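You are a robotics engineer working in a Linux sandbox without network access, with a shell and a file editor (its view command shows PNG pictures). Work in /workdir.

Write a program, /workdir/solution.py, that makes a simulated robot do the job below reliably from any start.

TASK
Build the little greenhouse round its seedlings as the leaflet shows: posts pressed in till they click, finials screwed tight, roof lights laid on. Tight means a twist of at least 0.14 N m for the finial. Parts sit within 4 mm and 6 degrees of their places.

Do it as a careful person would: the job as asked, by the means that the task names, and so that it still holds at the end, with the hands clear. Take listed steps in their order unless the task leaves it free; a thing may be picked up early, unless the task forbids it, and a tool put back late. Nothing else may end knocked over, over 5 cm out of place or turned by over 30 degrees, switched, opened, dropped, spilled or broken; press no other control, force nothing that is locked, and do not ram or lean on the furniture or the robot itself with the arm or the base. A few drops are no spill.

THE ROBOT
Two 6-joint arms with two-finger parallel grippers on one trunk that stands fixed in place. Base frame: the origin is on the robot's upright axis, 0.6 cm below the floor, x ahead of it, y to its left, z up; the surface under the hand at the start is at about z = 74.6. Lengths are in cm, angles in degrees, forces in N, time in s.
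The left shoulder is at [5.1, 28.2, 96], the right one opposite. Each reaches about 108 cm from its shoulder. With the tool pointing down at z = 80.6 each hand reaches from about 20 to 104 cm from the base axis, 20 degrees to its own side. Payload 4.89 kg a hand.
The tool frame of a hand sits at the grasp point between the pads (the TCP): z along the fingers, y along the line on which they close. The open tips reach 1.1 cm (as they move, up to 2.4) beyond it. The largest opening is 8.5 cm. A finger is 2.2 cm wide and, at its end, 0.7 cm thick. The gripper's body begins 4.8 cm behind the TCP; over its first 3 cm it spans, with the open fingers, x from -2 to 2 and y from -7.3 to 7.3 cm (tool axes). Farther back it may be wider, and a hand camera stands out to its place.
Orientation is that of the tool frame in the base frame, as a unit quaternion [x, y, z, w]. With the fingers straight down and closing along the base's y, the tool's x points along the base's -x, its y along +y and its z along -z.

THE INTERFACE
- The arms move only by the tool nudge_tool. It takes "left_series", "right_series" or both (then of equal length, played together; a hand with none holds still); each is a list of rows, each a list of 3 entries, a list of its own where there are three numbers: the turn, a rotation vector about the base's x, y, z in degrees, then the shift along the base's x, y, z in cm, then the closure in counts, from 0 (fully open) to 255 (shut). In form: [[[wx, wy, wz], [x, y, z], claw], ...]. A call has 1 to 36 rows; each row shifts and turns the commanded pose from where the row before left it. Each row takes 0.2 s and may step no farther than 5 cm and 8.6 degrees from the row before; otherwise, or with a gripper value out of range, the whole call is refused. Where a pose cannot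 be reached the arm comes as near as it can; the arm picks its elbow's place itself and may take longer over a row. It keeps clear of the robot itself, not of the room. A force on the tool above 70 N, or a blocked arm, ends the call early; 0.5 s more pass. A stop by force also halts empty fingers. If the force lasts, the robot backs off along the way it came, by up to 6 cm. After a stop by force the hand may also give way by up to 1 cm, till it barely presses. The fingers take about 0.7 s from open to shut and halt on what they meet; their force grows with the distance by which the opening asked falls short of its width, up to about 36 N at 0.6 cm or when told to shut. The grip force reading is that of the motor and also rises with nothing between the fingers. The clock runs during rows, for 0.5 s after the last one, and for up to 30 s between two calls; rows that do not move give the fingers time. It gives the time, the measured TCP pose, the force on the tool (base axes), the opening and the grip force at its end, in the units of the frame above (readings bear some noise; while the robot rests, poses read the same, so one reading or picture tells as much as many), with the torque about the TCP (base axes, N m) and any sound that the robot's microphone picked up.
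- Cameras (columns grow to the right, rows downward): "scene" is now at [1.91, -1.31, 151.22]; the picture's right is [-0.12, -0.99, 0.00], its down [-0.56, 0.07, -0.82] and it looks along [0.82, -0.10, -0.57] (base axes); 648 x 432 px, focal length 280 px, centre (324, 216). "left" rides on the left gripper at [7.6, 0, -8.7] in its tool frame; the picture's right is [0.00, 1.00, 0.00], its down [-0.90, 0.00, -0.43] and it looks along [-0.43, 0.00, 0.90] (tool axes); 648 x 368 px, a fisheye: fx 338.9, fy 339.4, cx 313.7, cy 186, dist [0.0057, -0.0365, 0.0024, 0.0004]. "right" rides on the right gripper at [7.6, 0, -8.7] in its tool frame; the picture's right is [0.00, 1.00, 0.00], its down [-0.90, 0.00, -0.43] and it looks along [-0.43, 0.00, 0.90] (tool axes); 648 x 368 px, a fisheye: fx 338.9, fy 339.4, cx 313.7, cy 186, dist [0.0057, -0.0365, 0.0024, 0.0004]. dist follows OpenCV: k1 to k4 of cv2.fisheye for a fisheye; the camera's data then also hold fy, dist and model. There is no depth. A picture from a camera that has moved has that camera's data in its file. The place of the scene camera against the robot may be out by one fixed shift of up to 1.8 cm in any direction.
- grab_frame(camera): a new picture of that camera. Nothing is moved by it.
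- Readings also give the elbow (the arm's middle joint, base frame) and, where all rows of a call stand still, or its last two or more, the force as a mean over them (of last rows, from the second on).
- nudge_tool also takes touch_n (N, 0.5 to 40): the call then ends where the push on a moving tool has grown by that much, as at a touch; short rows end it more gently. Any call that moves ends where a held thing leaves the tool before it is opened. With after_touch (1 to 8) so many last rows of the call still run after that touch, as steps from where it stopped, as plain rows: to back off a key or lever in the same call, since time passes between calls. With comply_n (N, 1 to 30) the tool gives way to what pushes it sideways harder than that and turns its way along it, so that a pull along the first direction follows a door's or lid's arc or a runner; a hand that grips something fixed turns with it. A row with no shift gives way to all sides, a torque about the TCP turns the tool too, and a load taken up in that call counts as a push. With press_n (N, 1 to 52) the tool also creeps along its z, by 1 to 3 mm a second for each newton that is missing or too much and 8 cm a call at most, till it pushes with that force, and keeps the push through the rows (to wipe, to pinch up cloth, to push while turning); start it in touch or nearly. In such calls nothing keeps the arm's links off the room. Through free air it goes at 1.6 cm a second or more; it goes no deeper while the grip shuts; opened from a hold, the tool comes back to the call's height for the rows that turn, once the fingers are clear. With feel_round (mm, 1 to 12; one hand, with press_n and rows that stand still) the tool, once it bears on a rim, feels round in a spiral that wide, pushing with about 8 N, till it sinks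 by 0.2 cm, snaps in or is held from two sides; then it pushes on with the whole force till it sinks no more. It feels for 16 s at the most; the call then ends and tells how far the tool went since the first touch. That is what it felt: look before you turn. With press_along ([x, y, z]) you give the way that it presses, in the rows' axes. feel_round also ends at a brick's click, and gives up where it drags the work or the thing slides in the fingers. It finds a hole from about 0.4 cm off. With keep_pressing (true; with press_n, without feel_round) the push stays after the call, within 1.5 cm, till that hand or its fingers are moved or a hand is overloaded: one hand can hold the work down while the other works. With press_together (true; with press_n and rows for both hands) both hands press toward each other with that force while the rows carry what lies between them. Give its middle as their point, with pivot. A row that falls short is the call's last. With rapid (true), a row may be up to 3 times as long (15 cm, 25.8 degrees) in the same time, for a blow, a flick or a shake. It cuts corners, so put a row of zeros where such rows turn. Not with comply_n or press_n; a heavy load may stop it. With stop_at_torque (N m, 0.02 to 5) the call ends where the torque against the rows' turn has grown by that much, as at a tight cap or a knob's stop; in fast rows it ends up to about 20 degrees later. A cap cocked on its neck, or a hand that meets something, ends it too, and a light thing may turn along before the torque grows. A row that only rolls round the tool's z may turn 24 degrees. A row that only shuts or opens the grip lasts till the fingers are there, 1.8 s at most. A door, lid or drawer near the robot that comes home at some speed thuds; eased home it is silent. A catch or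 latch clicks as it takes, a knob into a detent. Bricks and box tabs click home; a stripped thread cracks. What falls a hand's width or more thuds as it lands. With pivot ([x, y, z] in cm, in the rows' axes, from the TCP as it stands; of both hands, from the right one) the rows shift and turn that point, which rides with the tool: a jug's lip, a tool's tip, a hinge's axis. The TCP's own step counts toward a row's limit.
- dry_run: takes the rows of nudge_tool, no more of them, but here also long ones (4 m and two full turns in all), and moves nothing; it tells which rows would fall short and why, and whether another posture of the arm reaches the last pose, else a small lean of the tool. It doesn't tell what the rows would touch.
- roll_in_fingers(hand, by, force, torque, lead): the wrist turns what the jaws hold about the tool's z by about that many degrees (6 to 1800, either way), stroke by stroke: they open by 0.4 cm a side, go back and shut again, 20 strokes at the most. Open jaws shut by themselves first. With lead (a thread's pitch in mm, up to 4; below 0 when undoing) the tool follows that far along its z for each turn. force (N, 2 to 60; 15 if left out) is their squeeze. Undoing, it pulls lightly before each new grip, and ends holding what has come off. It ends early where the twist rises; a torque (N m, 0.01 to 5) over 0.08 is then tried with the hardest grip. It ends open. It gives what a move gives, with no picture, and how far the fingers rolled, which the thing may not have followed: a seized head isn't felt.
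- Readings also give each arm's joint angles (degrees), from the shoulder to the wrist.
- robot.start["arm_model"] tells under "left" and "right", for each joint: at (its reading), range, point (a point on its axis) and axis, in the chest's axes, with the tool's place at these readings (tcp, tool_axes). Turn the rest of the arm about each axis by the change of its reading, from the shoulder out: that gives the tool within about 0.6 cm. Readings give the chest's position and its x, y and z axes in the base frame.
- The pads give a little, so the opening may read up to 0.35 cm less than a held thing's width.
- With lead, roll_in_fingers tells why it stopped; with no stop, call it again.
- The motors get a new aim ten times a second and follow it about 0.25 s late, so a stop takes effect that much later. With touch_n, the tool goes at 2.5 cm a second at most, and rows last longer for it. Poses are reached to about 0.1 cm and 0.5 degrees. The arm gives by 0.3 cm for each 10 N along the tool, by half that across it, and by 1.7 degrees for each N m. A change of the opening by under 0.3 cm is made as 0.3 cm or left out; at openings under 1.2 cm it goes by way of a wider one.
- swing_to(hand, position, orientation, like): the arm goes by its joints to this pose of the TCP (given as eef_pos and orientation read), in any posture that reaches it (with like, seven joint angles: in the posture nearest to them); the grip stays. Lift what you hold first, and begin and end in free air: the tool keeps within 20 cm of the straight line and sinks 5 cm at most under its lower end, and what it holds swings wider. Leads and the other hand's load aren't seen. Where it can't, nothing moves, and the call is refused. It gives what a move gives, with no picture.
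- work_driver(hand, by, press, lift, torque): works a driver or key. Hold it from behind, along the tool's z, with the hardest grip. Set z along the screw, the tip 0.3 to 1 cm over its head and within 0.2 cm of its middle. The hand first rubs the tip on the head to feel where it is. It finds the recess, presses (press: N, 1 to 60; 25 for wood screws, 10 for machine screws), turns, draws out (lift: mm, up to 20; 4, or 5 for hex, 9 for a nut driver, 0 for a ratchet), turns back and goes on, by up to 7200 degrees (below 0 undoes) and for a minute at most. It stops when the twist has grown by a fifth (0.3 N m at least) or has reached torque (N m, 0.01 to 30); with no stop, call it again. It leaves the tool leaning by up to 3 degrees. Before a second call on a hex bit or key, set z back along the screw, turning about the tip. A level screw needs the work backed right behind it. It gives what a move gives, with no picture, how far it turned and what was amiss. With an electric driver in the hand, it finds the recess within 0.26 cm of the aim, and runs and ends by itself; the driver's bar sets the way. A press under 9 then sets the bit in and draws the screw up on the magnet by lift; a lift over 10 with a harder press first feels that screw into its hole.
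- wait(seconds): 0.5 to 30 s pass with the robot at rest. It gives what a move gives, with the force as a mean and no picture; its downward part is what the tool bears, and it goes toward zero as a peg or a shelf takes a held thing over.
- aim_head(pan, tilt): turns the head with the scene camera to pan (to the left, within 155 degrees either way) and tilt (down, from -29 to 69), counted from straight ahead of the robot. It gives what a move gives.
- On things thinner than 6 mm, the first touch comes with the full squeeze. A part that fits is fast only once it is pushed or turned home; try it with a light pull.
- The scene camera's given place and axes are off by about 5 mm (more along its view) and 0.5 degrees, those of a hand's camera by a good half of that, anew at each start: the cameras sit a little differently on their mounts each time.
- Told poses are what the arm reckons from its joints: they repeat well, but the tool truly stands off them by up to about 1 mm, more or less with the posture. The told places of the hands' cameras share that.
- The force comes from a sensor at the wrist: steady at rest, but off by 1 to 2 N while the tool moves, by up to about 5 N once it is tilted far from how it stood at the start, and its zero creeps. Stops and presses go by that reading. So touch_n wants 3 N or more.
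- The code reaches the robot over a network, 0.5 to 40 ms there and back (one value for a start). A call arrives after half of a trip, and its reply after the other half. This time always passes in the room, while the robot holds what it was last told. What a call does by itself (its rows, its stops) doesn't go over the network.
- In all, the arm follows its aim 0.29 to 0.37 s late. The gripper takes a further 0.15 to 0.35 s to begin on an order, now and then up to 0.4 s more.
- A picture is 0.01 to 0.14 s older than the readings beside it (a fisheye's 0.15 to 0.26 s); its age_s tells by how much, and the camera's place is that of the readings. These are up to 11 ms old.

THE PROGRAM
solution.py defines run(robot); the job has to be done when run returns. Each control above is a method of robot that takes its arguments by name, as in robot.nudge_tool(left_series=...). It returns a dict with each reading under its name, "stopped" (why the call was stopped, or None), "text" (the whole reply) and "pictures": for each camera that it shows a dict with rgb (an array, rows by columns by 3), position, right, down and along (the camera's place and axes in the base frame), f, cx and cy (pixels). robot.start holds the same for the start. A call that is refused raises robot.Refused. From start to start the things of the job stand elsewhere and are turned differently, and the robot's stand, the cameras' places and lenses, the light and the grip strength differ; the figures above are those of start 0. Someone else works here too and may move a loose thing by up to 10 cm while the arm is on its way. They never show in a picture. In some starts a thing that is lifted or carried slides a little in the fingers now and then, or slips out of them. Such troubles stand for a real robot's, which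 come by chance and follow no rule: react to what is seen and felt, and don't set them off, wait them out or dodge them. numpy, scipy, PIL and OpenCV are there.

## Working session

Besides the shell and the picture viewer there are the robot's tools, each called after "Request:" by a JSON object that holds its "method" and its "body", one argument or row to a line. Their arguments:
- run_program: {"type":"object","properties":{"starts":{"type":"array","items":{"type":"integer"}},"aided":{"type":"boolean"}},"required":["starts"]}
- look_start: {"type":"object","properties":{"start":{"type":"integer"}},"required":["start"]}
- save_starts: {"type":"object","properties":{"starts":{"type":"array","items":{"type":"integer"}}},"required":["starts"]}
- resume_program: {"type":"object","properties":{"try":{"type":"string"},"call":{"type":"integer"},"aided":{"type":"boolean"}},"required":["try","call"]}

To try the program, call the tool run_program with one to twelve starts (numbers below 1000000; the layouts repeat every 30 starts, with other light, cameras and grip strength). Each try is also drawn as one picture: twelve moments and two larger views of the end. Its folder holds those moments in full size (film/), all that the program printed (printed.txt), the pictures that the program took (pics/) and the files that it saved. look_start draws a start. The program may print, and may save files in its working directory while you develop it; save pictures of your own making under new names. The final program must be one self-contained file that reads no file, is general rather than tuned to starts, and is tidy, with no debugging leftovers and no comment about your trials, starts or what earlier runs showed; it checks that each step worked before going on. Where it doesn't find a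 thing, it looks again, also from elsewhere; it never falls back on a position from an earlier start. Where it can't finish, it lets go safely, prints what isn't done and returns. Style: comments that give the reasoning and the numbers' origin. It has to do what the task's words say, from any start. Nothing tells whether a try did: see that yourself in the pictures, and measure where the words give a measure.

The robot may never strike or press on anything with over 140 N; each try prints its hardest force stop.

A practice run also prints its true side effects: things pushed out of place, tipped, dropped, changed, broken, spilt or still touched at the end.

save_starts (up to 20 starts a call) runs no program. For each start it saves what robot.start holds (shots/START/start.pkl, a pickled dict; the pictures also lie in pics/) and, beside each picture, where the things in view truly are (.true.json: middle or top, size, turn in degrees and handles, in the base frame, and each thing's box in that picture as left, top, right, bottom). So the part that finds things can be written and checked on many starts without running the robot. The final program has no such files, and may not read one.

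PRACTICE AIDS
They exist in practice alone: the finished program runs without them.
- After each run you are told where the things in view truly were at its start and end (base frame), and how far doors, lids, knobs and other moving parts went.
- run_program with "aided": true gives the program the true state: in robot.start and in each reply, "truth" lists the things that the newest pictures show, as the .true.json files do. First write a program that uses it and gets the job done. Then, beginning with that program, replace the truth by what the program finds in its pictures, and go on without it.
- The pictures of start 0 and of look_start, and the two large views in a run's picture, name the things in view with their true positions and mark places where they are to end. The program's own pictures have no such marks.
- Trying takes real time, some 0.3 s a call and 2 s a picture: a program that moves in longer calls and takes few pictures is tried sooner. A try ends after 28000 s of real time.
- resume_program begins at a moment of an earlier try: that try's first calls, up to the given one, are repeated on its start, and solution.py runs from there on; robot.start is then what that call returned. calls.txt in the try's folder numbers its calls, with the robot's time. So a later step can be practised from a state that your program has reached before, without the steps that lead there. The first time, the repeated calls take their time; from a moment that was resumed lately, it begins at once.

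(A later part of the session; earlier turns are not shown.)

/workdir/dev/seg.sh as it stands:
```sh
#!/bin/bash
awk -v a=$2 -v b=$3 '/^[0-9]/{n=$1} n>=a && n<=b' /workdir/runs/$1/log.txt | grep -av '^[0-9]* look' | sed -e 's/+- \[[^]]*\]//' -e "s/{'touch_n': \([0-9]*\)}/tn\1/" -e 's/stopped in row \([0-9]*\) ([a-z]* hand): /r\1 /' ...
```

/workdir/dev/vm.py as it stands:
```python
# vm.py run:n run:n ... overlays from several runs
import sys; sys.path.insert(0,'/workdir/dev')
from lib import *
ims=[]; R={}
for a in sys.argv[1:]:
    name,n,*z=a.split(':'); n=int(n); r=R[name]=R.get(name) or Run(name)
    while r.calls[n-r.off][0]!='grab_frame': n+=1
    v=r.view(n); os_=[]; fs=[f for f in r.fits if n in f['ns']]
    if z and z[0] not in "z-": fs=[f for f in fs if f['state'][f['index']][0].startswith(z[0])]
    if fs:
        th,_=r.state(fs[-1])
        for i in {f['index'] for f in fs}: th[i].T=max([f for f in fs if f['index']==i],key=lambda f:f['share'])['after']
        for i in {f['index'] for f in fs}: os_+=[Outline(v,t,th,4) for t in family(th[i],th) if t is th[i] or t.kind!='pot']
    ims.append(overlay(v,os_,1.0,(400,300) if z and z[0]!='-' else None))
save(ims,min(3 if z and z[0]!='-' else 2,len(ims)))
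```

Request:
{"method": "run_program", "body": {
  "starts": [20,52,380,381,382,383,384,385,386,387,388,389],
  "aided": true
}}

```text
start 20: the program ran to its end; ended at 1369 s after 590 calls; force stops 0; side effects: none; picture: runs/041_start20/film.png
truly, at the start (base frame, cm): greenhouse plinth middle [91.3, -13.8, 74.3], turned 88.0 degrees; potted seedling middle [76.1, -8.6, 76.2], turned 141.0 degrees; potted seedling middle [71.4, -29.9, 76.2], turned 118.0 degrees; potted seedling middle [61.0, -21.7, 76.2], turned -72.0 degrees; potted seedling middle [73.9, -22.1, 76.2], turned -177.0 degrees; potted seedling middle [79.3, -41.0, 76.2], turned -40.0 degrees; long pane middle [99.4, 20.3, 78.6], turned -89.0 degrees; short pane middle [90.4, 20.2, 78.6], turned -89.0 degrees; long pane middle [94.9, 20.3, 78.6], turned -89.0 degrees; short pane middle [85.9, 20.2, 78.6], turned -89.0 degrees; gable middle [67.1, 15.3, 76.3], turned -167.0 degrees; roof light middle [87.4, -39.8, 74.5], turned -86.0 degrees; gable middle [76.9, 34.3, 76.3], turned 83.0 degrees; roof light middle [110.5, -43.4, 74.5], turned -62.0 degrees; ridge beam middle [68.0, -12.6, 73.6], turned -87.0 degrees; corner post middle [78.3, 20.2, 79.7], turned -91.0 degrees
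truly, at the end (base frame, cm): greenhouse plinth middle [71.9, -10.2, 74.3], turned 87.0 degrees; potted seedling middle [68.7, -16.1, 77.4], turned 137.0 degrees; potted seedling middle [71.9, -10.2, 77.4], turned 132.0 degrees; potted seedling middle [75.0, -4.4, 77.4], turned -45.0 degrees; potted seedling middle [69.4, -4.0, 77.4], turned -60.0 degrees; potted seedling middle [74.4, -16.5, 77.4], turned -58.0 degrees; long pane middle [65.5, -9.8, 80.4], turned -93.0 degrees; short pane middle [72.4, -0.4, 80.4], turned -3.0 degrees; long pane middle [78.1, -10.6, 80.4], turned -93.0 degrees; short pane middle [71.2, -20.1, 80.4], turned -3.0 degrees; gable middle [71.3, -20.0, 88.8], turned 87.0 degrees; roof light middle [76.9, -10.6, 88.9], turned -93.0 degrees; gable middle [72.5, -0.5, 88.8], turned 86.0 degrees; roof light middle [67.0, -9.9, 88.9], turned 87.0 degrees; ridge beam middle [71.8, -10.3, 90.7], turned -93.0 degrees; corner post middle [66.2, -0.1, 80.3], turned -93.0 degrees

start 52: the program ran to its end; ended at 1214 s after 553 calls; force stops 0; side effects: none; picture: runs/041_start52/film.png
truly, at the start (base frame, cm): greenhouse plinth middle [88.4, -12.2, 74.6], turned 2.0 degrees; potted seedling middle [73.0, -25.0, 76.5], turned -8.0 degrees; potted seedling middle [76.1, -51.8, 76.5], turned -163.0 degrees; potted seedling middle [107.2, -36.4, 76.5], turned -11.0 degrees; potted seedling middle [63.9, -30.7, 76.5], turned -154.0 degrees; potted seedling middle [70.7, -38.4, 76.5], turned 108.0 degrees; long pane middle [105.1, 23.1, 79.0], turned -85.0 degrees; short pane middle [96.1, 22.3, 79.0], turned -85.0 degrees; long pane middle [100.6, 22.7, 79.0], turned -85.0 degrees; short pane middle [91.6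, 21.9, 79.0], turned -85.0 degrees; gable middle [67.5, 27.7, 76.7], turned 175.0 degrees; roof light middle [84.4, -34.6, 74.8], turned -95.0 degrees; gable middle [72.6, 18.1, 76.7], turned -1.0 degrees; roof light middle [97.2, -36.6, 74.8], turned -92.0 degrees; ridge beam middle [68.3, -3.7, 73.9], turned 74.0 degrees; corner post middle [84.5, 32.4, 80.0], turned -108.0 degrees
truly, at the end (base frame, cm): greenhouse plinth middle [72.2, -5.6, 74.6], turned 91.0 degrees; potted seedling middle [75.2, -11.5, 77.7], turned -37.0 degrees; potted seedling middle [69.6, -11.6, 77.7], turned -130.0 degrees; potted seedling middle [69.3, 0.3, 77.7], turned -53.0 degrees; potted seedling middle [72.2, -5.6, 77.7], turned -136.0 degrees; potted seedling middle [75.0, 0.5, 77.7], turned 154.0 degrees; long pane middle [65.9, -5.7, 80.8], turned -89.0 degrees; short pane middle [72.4, -15.4, 80.8], turned 1.0 degrees; long pane middle [78.6, -5.4, 80.8], turned -89.0 degrees; short pane middle [72.0, 4.2, 80.8], turned -179.0 degrees; gable middle [72.0, 4.2, 89.1], turned 91.0 degrees; roof light middle [77.2, -5.5, 89.3], turned -89.0 degrees; gable middle [72.5, -15.4, 89.1], turned 91.0 degrees; roof light middle [67.3, -5.7, 89.3], turned 91.0 degrees; ridge beam middle [72.3, -5.6, 91.1], turned 91.0 degrees; corner post middle [66.1, -15.5, 80.6], turned -179.0 degrees

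start 380: the program ran to its end; ended at 1398 s after 663 calls; force stops 0; side effects: none; picture: runs/041_start380/film.png
truly, at the start (base frame, cm): greenhouse plinth middle [91.3, -13.8, 75.4], turned 88.0 degrees; potted seedling middle [76.1, -8.6, 77.3], turned 141.0 degrees; potted seedling middle [71.4, -29.9, 77.3], turned 118.0 degrees; potted seedling middle [61.0, -21.7, 77.3], turned -72.0 degrees; potted seedling middle [73.9, -22.1, 77.3], turned -177.0 degrees; potted seedling middle [79.3, -41.0, 77.3], turned -40.0 degrees; long pane middle [99.4, 20.3, 79.7], turned -89.0 degrees; short pane middle [90.4, 20.2, 79.7], turned -89.0 degrees; long pane middle [94.9, 20.3, 79.7], turned -89.0 degrees; short pane middle [85.9, 20.2, 79.7], turned -89.0 degrees; gable middle [67.1, 15.3, 77.4], turned -167.0 degrees; roof light middle [87.4, -39.8, 75.6], turned -86.0 degrees; gable middle [76.9, 34.3, 77.4], turned 83.0 degrees; roof light middle [110.5, -43.4, 75.6], turned -62.0 degrees; ridge beam middle [68.0, -12.6, 74.7], turned -87.0 degrees; corner post middle [78.3, 20.2, 80.8], turned -91.0 degrees
truly, at the end (base frame, cm): greenhouse plinth middle [71.8, -10.1, 75.4], turned 86.0 degrees; potted seedling middle [69.5, -3.9, 78.5], turned 106.0 degrees; potted seedling middle [71.8, -10.1, 78.5], turned 130.0 degrees; potted seedling middle [75.0, -4.3, 78.5], turned -47.0 degrees; potted seedling middle [68.6, -15.8, 78.5], turned 165.0 degrees; potted seedling middle [74.3, -16.3, 78.5], turned -58.0 degrees; long pane middle [65.5, -9.7, 81.5], turned -94.0 degrees; short pane middle [72.5, -0.4, 81.5], turned -4.0 degrees; long pane middle [78.0, -10.5, 81.5], turned -94.0 degrees; short pane middle [71.2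, -19.9, 81.5], turned -4.0 degrees; gable middle [71.2, -19.9, 89.8], turned 87.0 degrees; roof light middle [76.7, -10.4, 90.0], turned -93.0 degrees; gable middle [72.4, -0.3, 89.8], turned 86.0 degrees; roof light middle [66.8, -9.7, 90.0], turned 87.0 degrees; ridge beam middle [71.7, -10.2, 91.8], turned -93.0 degrees; corner post middle [66.1, 0.1, 81.4], turned -94.0 degrees

start 381: the program ran to its end; ended at 1271 s after 563 calls; force stops 0; side effects: none; picture: runs/041_start381/film.png
truly, at the start (base frame, cm): greenhouse plinth middle [88.4, -9.5, 76.1], turned 2.0 degrees; potted seedling middle [78.5, -26.5, 78.0], turned -73.0 degrees; potted seedling middle [76.8, -33.8, 78.0], turned -41.0 degrees; potted seedling middle [81.1, -40.7, 78.0], turned -89.0 degrees; potted seedling middle [77.0, -51.1, 78.0], turned -33.0 degrees; potted seedling middle [71.6, -42.0, 78.0], turned -50.0 degrees; long pane middle [105.4, 22.9, 80.5], turned -107.0 degrees; short pane middle [96.8, 25.6, 80.5], turned -107.0 degrees; long pane middle [101.1, 24.2, 80.5], turned -107.0 degrees; short pane middle [92.5, 26.9, 80.5], turned -107.0 degrees; gable middle [69.4, 14.7, 78.2], turned -7.0 degrees; roof light middle [89.5, -36.1, 76.3], turned -93.0 degrees; gable middle [77.5, 39.0, 78.2], turned -73.0 degrees; roof light middle [100.1, -39.7, 76.3], turned -91.0 degrees; ridge beam middle [71.7, -8.8, 75.4], turned -82.0 degrees; corner post middle [83.6, 30.4, 81.5], turned -87.0 degrees
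truly, at the end (base frame, cm): greenhouse plinth middle [76.8, -1.7, 76.1], turned 92.0 degrees; potted seedling middle [79.4, 4.5, 79.2], turned -69.0 degrees; potted seedling middle [73.8, 4.3, 79.2], turned -53.0 degrees; potted seedling middle [74.3, -7.8, 79.2], turned -58.0 degrees; potted seedling middle [79.8, -7.6, 79.2], turned -44.0 degrees; potted seedling middle [76.8, -1.7, 79.2], turned -17.0 degrees; long pane middle [70.5, -1.9, 82.3], turned 92.0 degrees; short pane middle [77.2, -11.4, 82.3], turned -178.0 degrees; long pane middle [83.1, -1.4, 82.3], turned 92.0 degrees; short pane middle [76.5, 8.1, 82.3], turned -178.0 degrees; gable middle [76.5, 8.1, 90.6], turned 91.0 degrees; roof light middle [81.8, -1.5, 90.8], turned -88.0 degrees; gable middle [77.2, -11.5, 90.6], turned -88.0 degrees; roof light middle [71.9, -1.8, 90.8], turned 92.0 degrees; ridge beam middle [76.8, -1.6, 92.6], turned -88.0 degrees; corner post middle [70.2, 7.9, 82.2], turned -88.0 degrees

start 382: the program ran to its end; ended at 1242 s after 542 calls; force stops 0; side effects: none; picture: runs/041_start382/film.png
truly, at the start (base frame, cm): greenhouse plinth middle [88.4, -12.2, 75.7], turned 2.0 degrees; potted seedling middle [73.0, -25.0, 77.6], turned -7.0 degrees; potted seedling middle [76.1, -51.8, 77.6], turned -162.0 degrees; potted seedling middle [107.2, -36.4, 77.6], turned -11.0 degrees; potted seedling middle [63.9, -30.7, 77.6], turned -154.0 degrees; potted seedling middle [70.7, -38.3, 77.6], turned 108.0 degrees; long pane middle [105.1, 23.1, 80.0], turned -85.0 degrees; short pane middle [96.1, 22.3, 80.0], turned -85.0 degrees; long pane middle [100.6, 22.7, 80.0], turned -85.0 degrees; short pane middle [91.6, 21.9,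 80.0], turned -85.0 degrees; gable middle [67.5, 27.7, 77.8], turned 175.0 degrees; roof light middle [84.4, -34.5, 75.9], turned -95.0 degrees; gable middle [72.6, 18.2, 77.8], turned -1.0 degrees; roof light middle [97.2, -36.6, 75.9], turned -92.0 degrees; ridge beam middle [68.3, -3.6, 75.0], turned 74.0 degrees; corner post middle [84.5, 32.4, 81.1], turned -108.0 degrees
truly, at the end (base frame, cm): greenhouse plinth middle [72.4, -5.5, 75.7], turned 91.0 degrees; potted seedling middle [75.4, -11.5, 78.8], turned -37.0 degrees; potted seedling middle [69.8, -11.6, 78.8], turned -131.0 degrees; potted seedling middle [69.5, 0.4, 78.8], turned -55.0 degrees; potted seedling middle [72.4, -5.5, 78.8], turned -138.0 degrees; potted seedling middle [75.2, 0.6, 78.8], turned 154.0 degrees; long pane middle [66.2, -5.6, 81.8], turned -89.0 degrees; short pane middle [72.6, -15.3, 81.8], turned 1.0 degrees; long pane middle [78.7, -5.3, 81.8], turned -89.0 degrees; short pane middle [72.2, 4.3, 81.8], turned 1.0 degrees; gable middle [72.2, 4.2, 90.2], turned 91.0 degrees; roof light middle [77.4, -5.4, 90.3], turned -89.0 degrees; gable middle [72.7, -15.3, 90.2], turned 92.0 degrees; roof light middle [67.5, -5.7, 90.3], turned 91.0 degrees; ridge beam middle [72.4, -5.5, 92.1], turned 92.0 degrees; corner post middle [66.3, -15.4, 81.7], turned -179.0 degrees

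start 383: the program ran to its end; ended at 1301 s after 578 calls; force stops 0; side effects: none; picture: runs/041_start383/film.png
truly, at the start (base frame, cm): greenhouse plinth middle [88.3, -4.7, 74.2], turned 173.0 degrees; potted seedling middle [87.3, -19.4, 76.1], turned 69.0 degrees; potted seedling middle [76.9, -41.9, 76.1], turned 160.0 degrees; potted seedling middle [68.1, -14.8, 76.1], turned 19.0 degrees; potted seedling middle [77.5, -31.5, 76.1], turned 60.0 degrees; potted seedling middle [65.9, -32.3, 76.1], turned 117.0 degrees; long pane middle [104.3, 22.9, 78.5], turned -97.0 degrees; short pane middle [95.4, 24.0, 78.5], turned -97.0 degrees; long pane middle [99.9, 23.5, 78.5], turned -97.0 degrees; short pane middle [90.9, 24.6, 78.5], turned -97.0 degrees; gable middle [70.2, 25.6, 76.3], turned 175.0 degrees; roof light middle [87.5, -34.3, 74.4], turned -93.0 degrees; gable middle [74.5, 25.4, 76.3], turned 1.0 degrees; roof light middle [99.2, -46.6, 74.4], turned -112.0 degrees; ridge beam middle [78.1, 9.4, 73.5], turned 177.0 degrees; corner post middle [82.2, 35.7, 79.6], turned -92.0 degrees
truly, at the end (base frame, cm): greenhouse plinth middle [80.4, 1.2, 74.2], turned 99.0 degrees; potted seedling middle [76.7, 6.7, 77.3], turned 64.0 degrees; potted seedling middle [82.2, 7.6, 77.3], turned -145.0 degrees; potted seedling middle [80.4, 1.2, 77.3], turned 30.0 degrees; potted seedling middle [84.2, -4.3, 77.3], turned 39.0 degrees; potted seedling middle [78.6, -5.2, 77.3], turned 142.0 degrees; long pane middle [74.1, 0.2, 80.3], turned -81.0 degrees; short pane middle [78.8, 10.8, 80.3], turned 9.0 degrees; long pane middle [86.6, 2.2, 80.3], turned -81.0 degrees; short pane middle [81.9, -8.5, 80.3], turned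 9.0 degrees; gable middle [82.0, -8.5, 88.7], turned 99.0 degrees; roof light middle [85.3, 1.9, 88.9], turned -81.0 degrees; gable middle [78.9, 10.8, 88.7], turned 99.0 degrees; roof light middle [75.5, 0.5, 88.9], turned 99.0 degrees; ridge beam middle [80.4, 1.2, 90.7], turned -80.0 degrees; corner post middle [88.2, -7.5, 80.2], turned -171.0 degrees

start 384: the program ran to its end; ended at 1309 s after 577 calls; force stops 0; side effects: none; picture: runs/041_start384/film.png
truly, at the start (base frame, cm): greenhouse plinth middle [88.3, 5.5, 75.5], turned -72.0 degrees; potted seedling middle [75.2, -15.4, 77.4], turned 106.0 degrees; potted seedling middle [83.3, -18.9, 77.4], turned 91.0 degrees; potted seedling middle [84.9, -29.4, 77.4], turned -92.0 degrees; potted seedling middle [71.2, -24.8, 77.4], turned -107.0 degrees; potted seedling middle [73.4, -39.9, 77.4], turned -20.0 degrees; long pane middle [101.0, 36.2, 79.8], turned -82.0 degrees; short pane middle [92.1, 34.9, 79.8], turned -82.0 degrees; long pane middle [96.6, 35.6, 79.8], turned -82.0 degrees; short pane middle [87.6, 34.3, 79.8], turned -82.0 degrees; gable middle [83.4, 48.1, 77.6], turned 111.0 degrees; roof light middle [93.0, -27.1, 75.7], turned -83.0 degrees; gable middle [70.7, 33.7, 77.6], turned -16.0 degrees; roof light middle [105.6, -26.0, 75.7], turned -96.0 degrees; ridge beam middle [72.7, 5.1, 74.8], turned -83.0 degrees; corner post middle [78.9, 38.8, 80.9], turned -87.0 degrees
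truly, at the end (base frame, cm): greenhouse plinth middle [80.9, 7.3, 75.5], turned -86.0 degrees; potted seedling middle [80.8, 7.2, 78.6], turned 123.0 degrees; potted seedling middle [77.7, 13.2, 78.6], turned 65.0 degrees; potted seedling middle [83.3, 13.5, 78.6], turned -58.0 degrees; potted seedling middle [84.1, 1.5, 78.6], turned -88.0 degrees; potted seedling middle [78.6, 1.2, 78.6], turned 13.0 degrees; long pane middle [74.6, 7.0, 81.6], turned -86.0 degrees; short pane middle [81.6, -2.4, 81.6], turned 4.0 degrees; long pane middle [87.2, 7.8, 81.6], turned -86.0 degrees; short pane middle [80.2, 17.1, 81.6], turned 4.0 degrees; gable middle [81.6, -2.4, 90.0], turned 94.0 degrees; roof light middle [85.9, 7.7, 90.1], turned -86.0 degrees; gable middle [80.3, 17.1, 90.0], turned -86.0 degrees; roof light middle [76.0, 7.0, 90.1], turned 94.0 degrees; ridge beam middle [80.9, 7.4, 91.9], turned -86.0 degrees; corner post middle [86.5, 17.5, 81.5], turned -176.0 degrees

start 385: the program ran to its end; ended at 1346 s after 582 calls; force stops 0; side effects: none; picture: runs/041_start385/film.png
truly, at the start (base frame, cm): greenhouse plinth middle [81.1, -15.6, 75.4], turned -94.0 degrees; potted seedling middle [65.8, -23.2, 77.3], turned 168.0 degrees; potted seedling middle [69.3, -41.9, 77.3], turned -71.0 degrees; potted seedling middle [62.8, -48.6, 77.3], turned 153.0 degrees; potted seedling middle [90.5, -56.4, 77.3], turned -147.0 degrees; potted seedling middle [65.5, -34.4, 77.3], turned 170.0 degrees; long pane middle [99.9, 10.7, 79.8], turned -96.0 degrees; short pane middle [90.9, 11.6, 79.8], turned -96.0 degrees; long pane middle [95.4, 11.2, 79.8], turned -96.0 degrees; short pane middle [86.4, 12.0, 79.8], turned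 -96.0 degrees; gable middle [66.5, 18.3, 77.5], turned 7.0 degrees; roof light middle [80.0, -41.4, 75.6], turned -104.0 degrees; gable middle [72.4, 18.2, 77.5], turned -3.0 degrees; roof light middle [98.0, -46.4, 75.6], turned 167.0 degrees; ridge beam middle [65.7, -6.0, 74.7], turned -76.0 degrees; corner post middle [78.8, 25.7, 80.8], turned -95.0 degrees
truly, at the end (base frame, cm): greenhouse plinth middle [69.9, -11.7, 75.4], turned -94.0 degrees; potted seedling middle [67.5, -5.6, 78.5], turned -45.0 degrees; potted seedling middle [70.0, -11.8, 78.5], turned -45.0 degrees; potted seedling middle [66.7, -17.5, 78.5], turned 179.0 degrees; potted seedling middle [72.3, -18.0, 78.5], turned -166.0 degrees; potted seedling middle [73.1, -5.9, 78.5], turned -164.0 degrees; long pane middle [63.6, -11.2, 81.6], turned -94.0 degrees; short pane middle [69.2, -21.5, 81.6], turned -5.0 degrees; long pane middle [76.2, -12.2, 81.6], turned -94.0 degrees; short pane middle [70.6, -2.0, 81.6], turned 176.0 degrees; gable middle [69.1, -21.5, 89.9], turned 86.0 degrees; roof light middle [74.8, -12.1, 90.1], turned -94.0 degrees; gable middle [70.5, -2.0, 89.9], turned 86.0 degrees; roof light middle [64.9, -11.4, 90.1], turned -94.0 degrees; ridge beam middle [69.9, -11.8, 91.9], turned -94.0 degrees; corner post middle [76.9, -2.4, 81.5], turned 176.0 degrees

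start 386: the program ran to its end; ended at 1157 s after 519 calls; force stops 0; side effects: none; picture: runs/041_start386/film.png
truly, at the start (base frame, cm): greenhouse plinth middle [79.7, 5.3, 75.2], turned -89.0 degrees; potted seedling middle [99.1, 4.4, 77.1], turned 131.0 degrees; potted seedling middle [72.5, -39.6, 77.1], turned -131.0 degrees; potted seedling middle [85.7, -45.8, 77.1], turned -142.0 degrees; potted seedling middle [74.8, -23.0, 77.1], turned -128.0 degrees; potted seedling middle [63.7, -26.5, 77.1], turned -76.0 degrees; long pane middle [98.8, 29.4, 79.5], turned -94.0 degrees; short pane middle [89.9, 30.0, 79.5], turned -94.0 degrees; long pane middle [94.3, 29.7, 79.5], turned -94.0 degrees; short pane middle [85.4, 30.3, 79.5], turned -94.0 degrees; gable middle [64.3, 27.6, 77.2], turned -178.0 degrees; roof light middle [84.3, -26.4, 75.4], turned -93.0 degrees; gable middle [68.6, 27.4, 77.2], turned -1.0 degrees; roof light middle [95.9, -21.8, 75.4], turned -89.0 degrees; ridge beam middle [66.3, -8.3, 74.5], turned 80.0 degrees; corner post middle [75.9, 39.0, 80.6], turned -82.0 degrees
truly, at the end (base frame, cm): greenhouse plinth middle [79.8, 5.5, 75.2], turned -89.0 degrees; potted seedling middle [76.8, 11.5, 78.3], turned 133.0 degrees; potted seedling middle [82.5, 11.4, 78.3], turned -86.0 degrees; potted seedling middle [82.7, -0.5, 78.3], turned -154.0 degrees; potted seedling middle [77.0, -0.6, 78.3], turned -98.0 degrees; potted seedling middle [79.8, 5.5, 78.3], turned -45.0 degrees; long pane middle [73.5, 5.4, 81.3], turned -89.0 degrees; short pane middle [79.9, -4.4, 81.3], turned 1.0 degrees; long pane middle [86.1, 5.6, 81.3], turned -89.0 degrees; short pane middle [79.7, 15.3, 81.3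], turned 1.0 degrees; gable middle [79.9, -4.3, 89.7], turned -89.0 degrees; roof light middle [84.8, 5.5, 89.8], turned -89.0 degrees; gable middle [79.7, 15.2, 89.7], turned -90.0 degrees; roof light middle [74.8, 5.5, 89.8], turned 91.0 degrees; ridge beam middle [79.7, 5.4, 91.6], turned -89.0 degrees; corner post middle [73.3, 15.2, 81.2], turned -89.0 degrees

start 387: the program ran to its end; ended at 1224 s after 559 calls; force stops 0; side effects: none; picture: runs/041_start387/film.png
truly, at the start (base frame, cm): greenhouse plinth middle [83.0, -4.6, 74.7], turned -95.0 degrees; potted seedling middle [101.0, -11.7, 76.6], turned -95.0 degrees; potted seedling middle [103.5, -23.1, 76.6], turned -138.0 degrees; potted seedling middle [80.7, -26.0, 76.6], turned 100.0 degrees; potted seedling middle [66.8, -23.8, 76.6], turned -13.0 degrees; potted seedling middle [72.3, -40.3, 76.6], turned -1.0 degrees; long pane middle [98.6, 23.9, 79.0], turned -110.0 degrees; short pane middle [90.1, 27.1, 79.0], turned -110.0 degrees; long pane middle [94.4, 25.5, 79.0], turned -110.0 degrees; short pane middle [85.9, 28.6, 79.0], turned -110.0 degrees; gable middle [64.7, 17.5, 76.8], turned -5.0 degrees; roof light middle [84.2, -47.5, 74.9], turned 104.0 degrees; gable middle [69.7, 23.7, 76.8], turned -180.0 degrees; roof light middle [103.3, -41.3, 74.9], turned 50.0 degrees; ridge beam middle [69.3, -5.3, 74.0], turned -90.0 degrees; corner post middle [77.6, 29.6, 80.1], turned -87.0 degrees
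truly, at the end (base frame, cm): greenhouse plinth middle [77.2, -2.6, 74.7], turned -94.0 degrees; potted seedling middle [74.8, 3.6, 77.8], turned -130.0 degrees; potted seedling middle [80.5, 3.2, 77.8], turned -112.0 degrees; potted seedling middle [77.3, -2.6, 77.8], turned 127.0 degrees; potted seedling middle [79.7, -8.8, 77.8], turned -47.0 degrees; potted seedling middle [74.0, -8.4, 77.8], turned 40.0 degrees; long pane middle [71.0, -2.2, 80.8], turned 86.0 degrees; short pane middle [76.6, -12.4, 80.8], turned 176.0 degrees; long pane middle [83.6, -3.0, 80.8], turned 86.0 degrees; short pane middle [77.9, 7.1, 80.8], turned 176.0 degrees; gable middle [76.6, -12.4, 89.2], turned -94.0 degrees; roof light middle [72.3, -2.3, 89.4], turned 86.0 degrees; gable middle [77.9, 7.1, 89.2], turned -94.0 degrees; roof light middle [82.2, -2.9, 89.4], turned 86.0 degrees; ridge beam middle [77.3, -2.6, 91.2], turned 87.0 degrees; corner post middle [71.6, 7.6, 80.7], turned -93.0 degrees

start 388: the program ran to its end; ended at 1308 s after 592 calls; force stops 0; side effects: none; picture: runs/041_start388/film.png
truly, at the start (base frame, cm): greenhouse plinth middle [81.1, -20.8, 74.5], turned 73.0 degrees; potted seedling middle [66.4, -39.5, 76.4], turned 170.0 degrees; potted seedling middle [73.0, -46.6, 76.4], turned -74.0 degrees; potted seedling middle [61.4, -61.1, 76.4], turned -53.0 degrees; potted seedling middle [63.6, -48.3, 76.4], turned 18.0 degrees; potted seedling middle [70.0, -57.6, 76.4], turned 88.0 degrees; long pane middle [100.5, 3.2, 78.8], turned -84.0 degrees; short pane middle [91.6, 2.3, 78.8], turned -84.0 degrees; long pane middle [96.0, 2.7, 78.8], turned -84.0 degrees; short pane middle [87.1, 1.8, 78.8], turned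 -84.0 degrees; gable middle [69.8, 8.3, 76.6], turned -6.0 degrees; roof light middle [81.6, -49.3, 74.7], turned -101.0 degrees; gable middle [73.8, 3.7, 76.6], turned -6.0 degrees; roof light middle [91.2, -51.5, 74.7], turned -95.0 degrees; ridge beam middle [65.2, -21.5, 73.8], turned -85.0 degrees; corner post middle [80.9, 12.1, 79.9], turned -96.0 degrees
truly, at the end (base frame, cm): greenhouse plinth middle [76.7, -21.0, 74.5], turned 148.0 degrees; potted seedling middle [80.3, -26.5, 77.6], turned -103.0 degrees; potted seedling middle [76.8, -20.9, 77.6], turned -43.0 degrees; potted seedling middle [83.2, -21.8, 77.6], turned -25.0 degrees; potted seedling middle [70.2, -20.2, 77.6], turned 79.0 degrees; potted seedling middle [73.2, -15.5, 77.6], turned 87.0 degrees; long pane middle [80.0, -15.7, 80.6], turned -32.0 degrees; short pane middle [68.4, -15.9, 80.6], turned -122.0 degrees; long pane middle [73.3, -26.3, 80.6], turned -32.0 degrees; short pane middle [85.0, -26.2, 80.6], turned 58.0 degrees; gable middle [85.0, -26.1, 89.0], turned 148.0 degrees; roof light middle [79.2, -16.7, 89.1], turned -32.0 degrees; gable middle [68.4, -15.9, 89.0], turned -32.0 degrees; roof light middle [74.0, -25.2, 89.1], turned -32.0 degrees; ridge beam middle [76.7, -21.0, 90.9], turned 148.0 degrees; corner post middle [71.7, -10.5, 80.5], turned -122.0 degrees

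start 389: the program ran to its end; ended at 1082 s after 485 calls; force stops 0; side effects: none; picture: runs/041_start389/film.png
truly, at the start (base frame, cm): greenhouse plinth middle [76.8, 2.3, 74.4], turned 96.0 degrees; potted seedling middle [92.3, -13.7, 76.3], turned 95.0 degrees; potted seedling middle [90.2, -1.8, 76.3], turned 105.0 degrees; potted seedling middle [73.9, -48.8, 76.3], turned -74.0 degrees; potted seedling middle [72.2, -25.2, 76.3], turned 17.0 degrees; potted seedling middle [84.1, -16.8, 76.3], turned -154.0 degrees; long pane middle [93.9, 26.4, 78.8], turned -94.0 degrees; short pane middle [84.9, 27.0, 78.8], turned -94.0 degrees; long pane middle [89.4, 26.7, 78.8], turned -94.0 degrees; short pane middle [80.4, 27.3, 78.8], turned -94.0 degrees; gable middle [60.9, 17.8, 76.5], turned 21.0 degrees; roof light middle [84.8, -34.0, 74.6], turned 94.0 degrees; gable middle [66.0, 27.0, 76.5], turned 10.0 degrees; roof light middle [108.1, -28.3, 74.6], turned -63.0 degrees; ridge beam middle [62.8, -18.4, 73.7], turned 98.0 degrees; corner post middle [71.4, 35.8, 79.8], turned -83.0 degrees
truly, at the end (base frame, cm): greenhouse plinth middle [76.9, 2.4, 74.4], turned 97.0 degrees; potted seedling middle [79.0, 8.7, 77.5], turned 117.0 degrees; potted seedling middle [73.4, 8.1, 77.5], turned -112.0 degrees; potted seedling middle [77.0, 2.4, 77.5], turned -36.0 degrees; potted seedling middle [80.4, -3.2, 77.5], turned -6.0 degrees; potted seedling middle [74.9, -3.9, 77.5], turned -147.0 degrees; long pane middle [70.7, 1.7, 80.6], turned -83.0 degrees; short pane middle [75.7, 12.2, 80.6], turned -173.0 degrees; long pane middle [83.2, 3.2, 80.6], turned 97.0 degrees; short pane middle [78.0, -7.3, 80.6], turned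 -173.0 degrees; gable middle [78.1, -7.3, 88.9], turned 97.0 degrees; roof light middle [81.9, 3.0, 89.1], turned 97.0 degrees; gable middle [75.7, 12.2, 88.9], turned 97.0 degrees; roof light middle [72.0, 1.9, 89.1], turned 97.0 degrees; ridge beam middle [77.0, 2.4, 90.9], turned 97.0 degrees; corner post middle [69.5, 11.4, 80.4], turned -83.0 degrees
```

```bash
cd /workdir && python dev/sum.py 041 && cp -r src /tmp/src_041
```

```text
20 2154T | 2166T | 589:BUILT
52 157:relook pot | 2136T | 2172T | 552:BUILT
380 56:pot is not where it was | 120:finial has slipped out | 433:short pane has slipped out | 2136T | 2163T | 662:BUILT
381 2133T | 2143T | 562:BUILT
382 2133T | 2168T | 541:BUILT
383 2144T | 2164T | 577:BUILT
384 95:pot is not where it was | 438:feel_round gable 0.79 | 2133T | 2176T | 576:BUILT
385 2133T | 2123T | 555:roof light has slid in fingers | 581:BUILT
386 65:relook pot | 2127T | 2156T | 518:BUILT
387 424:feel_round gable 0.84 | 2126T | 2156T | 558:BUILT
388 137:pot is not where it was | 170:post is not where it was | 345:relook long pane | 2126T | 2175T | 591:BUILT
389 362:feel_round gable 0.77 | 2137T | 2170T | 484:BUILT
pot        gauge 0.00..0.00..0.00 final -0.09..0.00..0.13 []
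post       gauge -0.61..-0.10..0.19 final -0.02..0.13..0.16 [('-0.36', '384', 219), ('-0.61', '388', 217)]
long pane  gauge -0.11..0.00..0.09 final -0.08..-0.01..0.11 []
short pane gauge -0.17..-0.00..0.24 final -0.06..0.01..0.08 []
gable      gauge -0.05..0.09..0.60 final -0.36..0.01..0.29 [('0.60', '52', 396), ('0.45', '382', 391), ('0.31', '389', 333)]
beam       gauge -0.06..-0.02..0.06 final 0.02..0.08..0.17 []
finial     gauge -0.70..-0.21..-0.07 final 0.62..0.69..0.72 [('-0.36', '380', 608), ('-0.53', '381', 489), ('-0.70', '381', 512), ('-0.53', '385', 489), ('-0.44', '386', 418), ('-0.50', '388', 535), ('-0.34', '389', 405)]
roof light gauge 0.00..0.00..0.00 final -0.14..0.05..0.19 []
```

```bash
cd /workdir && bash dev/seg.sh 041_start385 545 566 170; ls runs/041_start385/film | head -20; cat dev/build.py
```

```text
545 r 14 [21.89 -19.34 -21.64] 169 p [97.79 -46.47 86.06] F [-0.9 -1.0 1.1] w 2.87
 fit 546 roof light [-0.02 0.04 0. 0. 0. -0.03] 0.95
547 r 2 [-0.01 -0.02 -3.43] 169 p [97.74 -46.57 82.63] F [-1.4 -1.1 1.4] w 2.87
 fit 548 roof light [0.07 0.01 0. 0. 0. 0.02] 0.90
549 r 2 [0.11 0.09 0. ] 169 p [97.86 -46.47 82.64] F [-1.1 -1.6 1.6] w 2.87
550 r 12 [-0.01 -0.01 -4.51] 169 tn4 p [97.92 -46.47 78.05] F [-1.1 -1.1 0.5] w 2.87
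551 r 1 [0. 0. 0.] 255 p [97.92 -46.47 78.06] F [-0.8 -1.1 0.7] w 1.47
552 r 5 [0. 0. 4.5] 255 p [97.92 -46.46 82.54] F [-0.9 -1.0 -0.7] w 1.47
>> insert [0. 4.08 14.74]|180
553 r 25 [-35.1 35.05 13.82] 255 p [62.8 -11.27 96.39] F [-1.4 -1.8 0.4] w 1.47
 fit 554 roof light held [-0.19 0.03 -0.12 0.03 -0.27 0.05] 0.34
 fit 554 roof light held [-0.12 -0.03 0.11 -0. 0.6 -0.01] 0.30
 fit 554 roof light held [-0.04 -0.01 0.22 0.03 1.54 0.02] 0.19
 fit 554 roof light held [-0.07 0. 0.14 0.01 0.49 0.03] 0.17
 fit 554 roof light held [0.04 -0. 0.24 -0.01 0.38 0. ] 0.13
 fit 554 roof light held [-0.46 0.01 -0.54 0.48 -4.5 2.07] 0.49
 fit 554 plinth [0.15 0.01 0. 0. 0. -0.16] 0.88
 fit 555 roof light held [-0.18 0.02 -0.12 0.03 -0.18 0.06] 0.33
 fit 555 roof light held [-0.12 -0.04 0.1 -0. 0.88 0. ] 0.31
 fit 555 roof light held [-0.02 -0.01 0.24 0.04 1.48 0.03] 0.16
 fit 555 roof light held [-0.07 0. 0.11 0.01 0.44 0.04] 0.19
 fit 555 roof light held [0.04 -0. 0.25 -0. 0.31 0. ] 0.14
 fit 555 roof light held [-0.46 0.01 -0.54 0.53 -4.52 2.05] 0.47
 fit 555 plinth [0.01 0.01 0. 0. 0. 0. ] 0.87
!! the roof light has slid in the fingers; trying again
556 wait r 0 {'seconds': 0.5} p [62.79 -11.28 96.4] F [-1.7 -2.0 0.2] w 1.47
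>> put_down [98.01 -46.43 74.14]|167 
557 r 24 [35.13 -35.18 -15.34] 255 tn15 p [97.89 -46.52 81.03] F [-0.6 -1.2 0.7] w 1.47
558 r 1 [0.03 0.06 -0.47] 255 p [97.93 -46.44 80.59] F [-1.2 -1.6 0.4] w 1.47
559 r 5 [-0.01 -0.02 -2.03] 255 tn4 p [97.89 -46.44 78.57] F [-0.8 -0.6 1.1] w 1.47
560 r 7 [0.03 -0.02 -1.01] 255 tn4 p [97.95 -46.44 78.17] F [-1.0 -1.4 1.3] w 1.47 r7 TOUCH
>> let_go 
561 r 1 [0. 0. 0.] 181 p [97.95 -46.44 78.17] F [-1.1 -1.2 0.4] w 2.45
562 r 4 [0. 0. 4.5] 181 p [97.97 -46.42 82.67] F [-1.4 -0.9 -0.2] w 2.45
>> install roof light [0. 4.08 14.74]|0
>> grasp roof light[98.01 -46.43 74.14] right tilt 10 cost 2.7
563 r 7 [-0.12 0.03 3.46] 169 p [97.81 -46.4 86.16] F [-1.0 -1.5 -0.1] w 2.83
 fit 564 roof light [-0.23 -0.06 0. 0. 0. 2.39] 0.92
565 r 3 [-0.2 -0.06 -3.53] 169 p [97.64 -46.51 82.64] F [-0.7 -1.0 0.3] w 2.83
 fit 566 roof light [0.02 0.02 0. 0. 0. 0.02] 0.87
00_0s.png
01_68s.png
02_105s.png
03_155s.png
04_221s.png
05_316s.png
06_395s.png
07_547s.png
08_757s.png
09_985s.png
10_1175s.png
11_1346s.png
import glob,sys
# build.py [main.py [checkpoint]] : final program if no argument
s=''.join(open(f).read() for f in sorted(glob.glob('/workdir/src/*.py')))
if len(sys.argv)==1: s=''.join(l for l in s.splitlines(True) if not l.rstrip().endswith('# dev'))
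if len(sys.argv)>1:
    s+=open('/workdir/dev/wrap.py').read()
    if len(sys.argv)>2: s+='CP='+open(sys.argv[2]).read()+'\n'
    s+=open(sys.argv[1]).read()
open('/workdir/solution.py','w').write(s.rstrip()+'\n'); compile(s,'s','exec')
```

View /workdir/runs/041_start380/film.png

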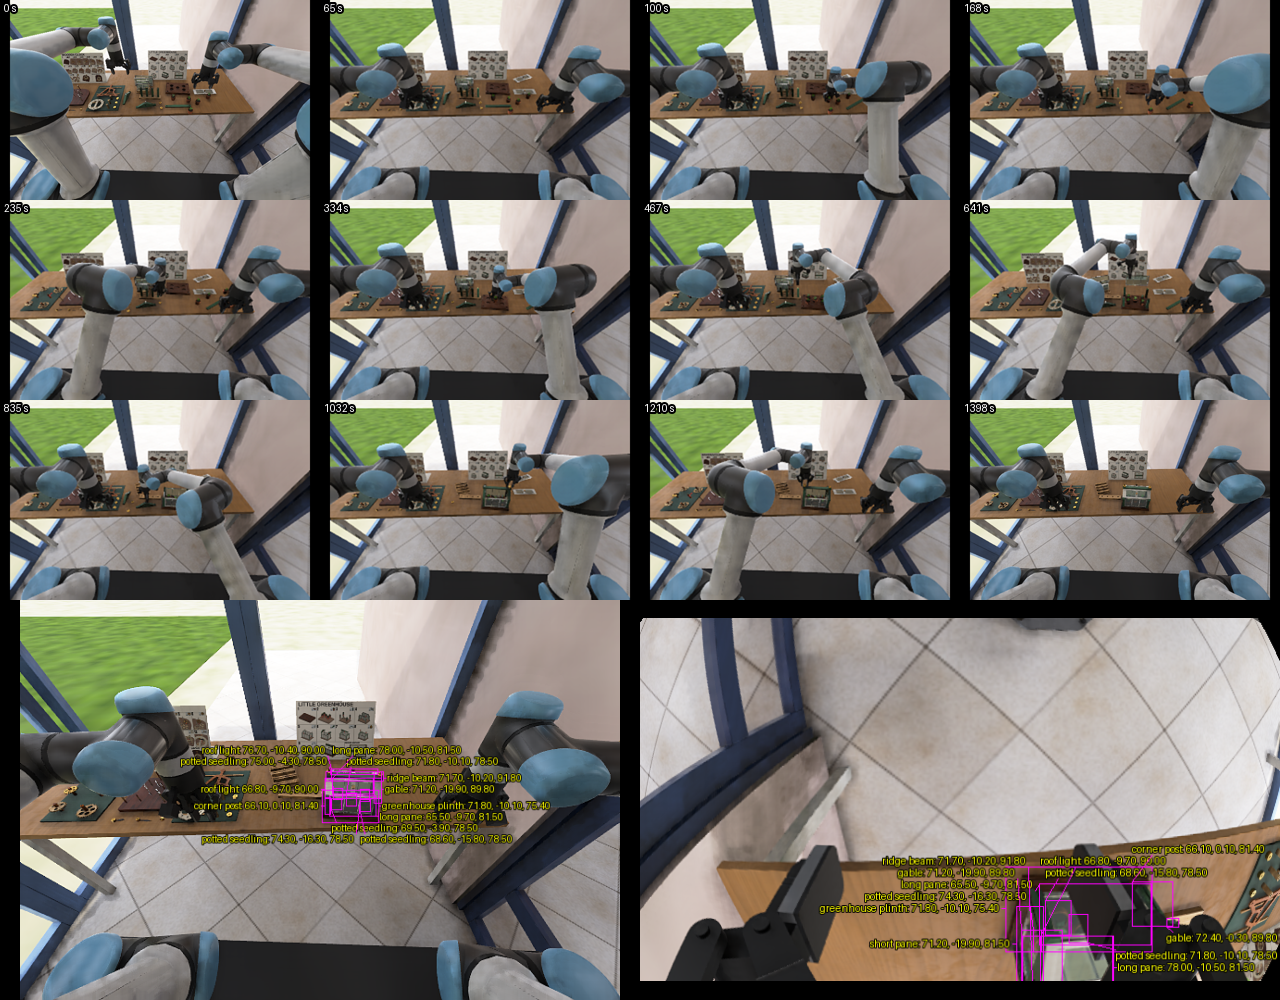

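```bash
cd /workdir && python dev/vm.py 041_start385:554:- 041_start385:572:- ; bash dev/seg.sh 041_start385 566 582 170
```

```text
 fit 566 roof light [0.02 0.02 0. 0. 0. 0.02] 0.87
567 r 2 [-0.01 0.06 -0.01] 169 p [97.64 -46.4 82.61] F [-0.9 -1.5 0.8] w 2.83
568 r 12 [-0.01 -0.05 -4.48] 169 tn4 p [97.64 -46.42 78.16] F [-1.0 -1.7 0.4] w 2.83
569 r 1 [0. 0. 0.] 255 p [97.65 -46.41 78.15] F [-1.2 -0.9 0.9] w 1.47
570 r 5 [0. 0. 4.5] 255 p [97.6 -46.4 82.62] F [-1.3 -1.9 -0.4] w 1.47
>> insert [0. 4.08 14.74]|180
571 r 25 [-34.71 34.97 13.79] 255 p [62.79 -11.42 96.5] F [-2.3 -1.7 1.1] w 1.47
 fit 572 roof light held [-0.04 -0.06 -0.09 -0.03 -0.86 0.06] 0.67
 fit 572 roof light held [-0.06 -0.1 0.39 -0.02 0.72 0.03] 0.60
 fit 572 roof light held [0.02 -0.03 0.06 -0.01 1.05 -0.11] 0.33
 fit 572 roof light held [0.07 -0.01 -0.05 -0. 0.67 -0.06] 0.29
 fit 572 roof light held [0.04 -0.03 -0.01 -0.02 -0.79 -0.09] 0.28
 fit 572 roof light held [-0.06 -0.01 0.09 0.29 0.6 -0.61] 0.69
 fit 572 plinth [-0.16 -0.01 0. 0. 0. 0.03] 0.80
573 r 3 [0.47 0. -2.36] 255 p [63.3 -11.45 94.1] F [-1.9 -1.7 0.7] w 1.47
 fit 574 roof light held [-0.04 -0. 0.02 0.02 -0.17 0.06] 0.74
 fit 574 roof light held [-0.04 -0.16 0.31 -0.07 -0.19 0.13] 0.72
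 fit 574 roof light held [-0.08 -0.06 0.08 -0.05 -2.9 -0.1 ] 0.39
 fit 574 roof light held [0.05 0.03 0.04 0.03 0.77 -0.01] 0.26
 fit 574 roof light held [0.03 0.01 0.06 0.01 -0.3 -0.01] 0.35
 fit 574 roof light held [-0.04 -0.01 0.02 0.24 -0.19 0.1 ] 0.70
 fit 574 plinth [0.02 0.03 0. 0. 0. 0.15] 0.82
575 r 1 [0.13 0.02 -0.22] 255 p [63.41 -11.47 93.83] F [-2.4 -0.6 -0.1] w 1.47
576 r 7 [0.28 0.02 -0.91] 255 tn4 p [63.66 -11.49 92.96] F [-2.6 -2.1 0.4] w 1.47
577 r 8 [0.31 0.02 -1.1 ] 255 tn4 p [63.84 -11.46 92.37] F [-2.4 -2.2 1.3] w 1.47 r8 TOUCH
height 0.04085991433137792
height 0.04085991433137792
>> let_go plinth[69.91 -11.77 74.14]
578 r 1 [0. 0. 0.] 181 p [63.86 -11.46 92.38] F [-2.2 -1.9 0.6] w 2.45
579 r 4 [0. 0. 4.5] 181 p [63.82 -11.46 96.89] F [-1.7 -1.5 -0.4] w 2.45
580 r 15 [2.54 -14.98 10.79] 0 p [66.36 -26.44 107.66] F [-0.4 -1.2 -0.3] w 8.5
 fit 581 plinth [-0.09 -0.04 0. 0. 0. -0.46] 0.62
 fit 581 plinth [-0.1 -0.04 0. 0. 0. -0.46] 0.62
 fit 581 roof light [-0.06 0.2 0.2 0.19 0.16 0.25] 0.89
inspected roof light 0.8919571724419852 0.28420255663255256 0.3124655650614199
!! The greenhouse is built.
582 r 12 [-28.36 -5.56 -1.66] 0 p [38.0 -32.02 106.07] F [-0.2 -1.5 0.0] w 8.5
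```

View /workdir/view/m.png

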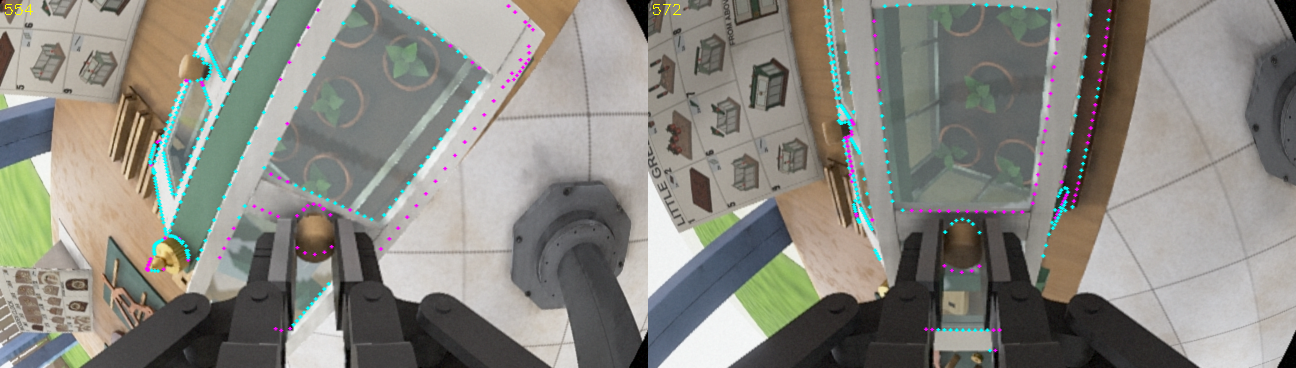

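```bash
cd /workdir && python dev/build.py && cp solution.py /tmp/solution_041_clean.py && wc -l solution.py && awk 'length>120' solution.py | wc -l && grep -n -i -E "\blog\(|# dev|truth|open\(|pickle|imwrite" solution.py; diff /tmp/solution_final_candidate.py solution.py; ls runs | grep -E "start7[0-9][0-9]$"; ls shots | grep -E "^7[0-9][0-9]$"
```

```text
1840 solution.py
0
291:        self.image = np.log(cv2.GaussianBlur(self.rgb.astype(np.float32), (0, 0), 0.7) + BLACK) @ MIX
410:                support = np.exp(ndimage.grey_dilation(np.log(strength + 1e-6), structure=np.log(bell)[None]))
464:        shades = np.log(light * (np.exp(SHADES @ inv(MIX)) - BLACK) + BLACK) @ MIX
173,175c173,177
<     'roof light': Shape(box('white', 10.7, 3.5, (0.6, 1.2)), box('white', 8.5, 2, (0, 0.6)),
<                         *[box('glass', (0.82 * i, 8.12 * i), 2.6, (1.2, 1.205)) for i in BOTH],
<                         lathe('wood', [(0.72, 1.2), (0.72, 2.8)], sides=12)),
---
>     'roof light': Shape(*[box('white', 10.7, (2.6 * i, 3.5 * i), (0.6, 1.2)) for i in BOTH],
>                         *[box('white', x, 2.6, (0.6, 1.2)) for x in ((-10.7, -8.1), 0.8, (8.1, 10.7))],
>                         *[box('glass', (0.8 * i, 8.1 * i), 2.6, (0.6, 1.13)) for i in BOTH],
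>                         box('white', 8.5, 2, (0, 0.6)), lathe('wood', [(0.47, 1.2), (0.47, 1.8)], sides=12),
>                         lathe('wood', [(0.74, 1.8), (0.74, 2.8)], sides=12)),
511a514
> DOUBTFUL = {'gable': 0.65, 'beam': 0.65}    # on their side, these match about half of their standing outline
663,664c666,667
<         """Measures a thing again, and says whether it is still about there. Unless it matches as if it had
<         hardly moved, it is also tried lower by the `sags`, and with a wider spread."""
---
>         """Measures a thing again, and returns the share of its outline that matches: 0 if it is not about there.
>         Unless it matches as if it had hardly moved, it is also tried lower by the `sags`, and with a wider spread."""
673c676
<         return best[1] is not None
---
>         return 0 if best[1] is None else best[0]
682c685
<         """Looks for a thing that stands upright on the table, and says whether it is found."""
---
>         """Looks for a thing that stands upright on the table; returns its share, or 0."""
694,696c697,699
<                 found.append((score * share * (share > SEEN), thing.T))
<         quality, thing.T = max([(0.15, before)] + found, key=lambda f: f[0])
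<         return quality > 0.15
---
>                 found.append((score * share * (share > SEEN), share, thing.T))
>         _, share, thing.T = max([(0.15, 0, before)] + found, key=lambda f: f[0])
>         return share
699c702
<         """Looks for a part however it lies, and says whether it is found."""
---
>         """Looks for a part however it lies; returns its share, or 0."""
703,705c706,708
<             found.append((score * share * (share > SEEN), part.T))
<         quality, part.T = max([(0.1, before)] + found, key=lambda f: f[0])
<         return quality > 0.1
---
>             found.append((score * share * (share > SEEN), share, part.T))
>         _, share, part.T = max([(0.1, 0, before)] + found, key=lambda f: f[0])
>         return share
1410c1413
<         scene, before = self.scene, thing.T
---
>         scene, before, best = self.scene, thing.T, (0,)
1413,1418c1416,1418
<                 close = seek(thing, views, within) and self.look_round(thing, 24 + thing.shape.radius)
<                 if close and seek(thing, close, 3):
<                     if thing.kind in STEPS:
<                         bed_down(scene, thing)
<                         tell_ends(scene, thing, close)
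<                     return True
---
>                 if best[0] <= DOUBTFUL.get(thing.kind, 0) and seek(thing, views, within):
>                     close = self.look_round(thing, 24 + thing.shape.radius)
>                     best = max(best, (seek(thing, close, 3), thing.T, close), key=lambda b: b[0])
1419a1420,1425
>             if best[0]:
>                 _, thing.T, close = best
>                 if thing.kind in STEPS:
>                     bed_down(scene, thing)
>                     tell_ends(scene, thing, close)
>                 return True
1430c1436
<             seen = scene.follow(t, views, (0.15, 0.15, 0 if t.parent else 0.1 * lean, lean, lean, 1))
---
>             share = scene.follow(t, views, (0.15, 0.15, 0 if t.parent else 0.1 * lean, lean, lean, 1))
1433c1439
<             return not seen
---
>             return share <= DOUBTFUL.get(t.kind, 0) * (not lean)
```

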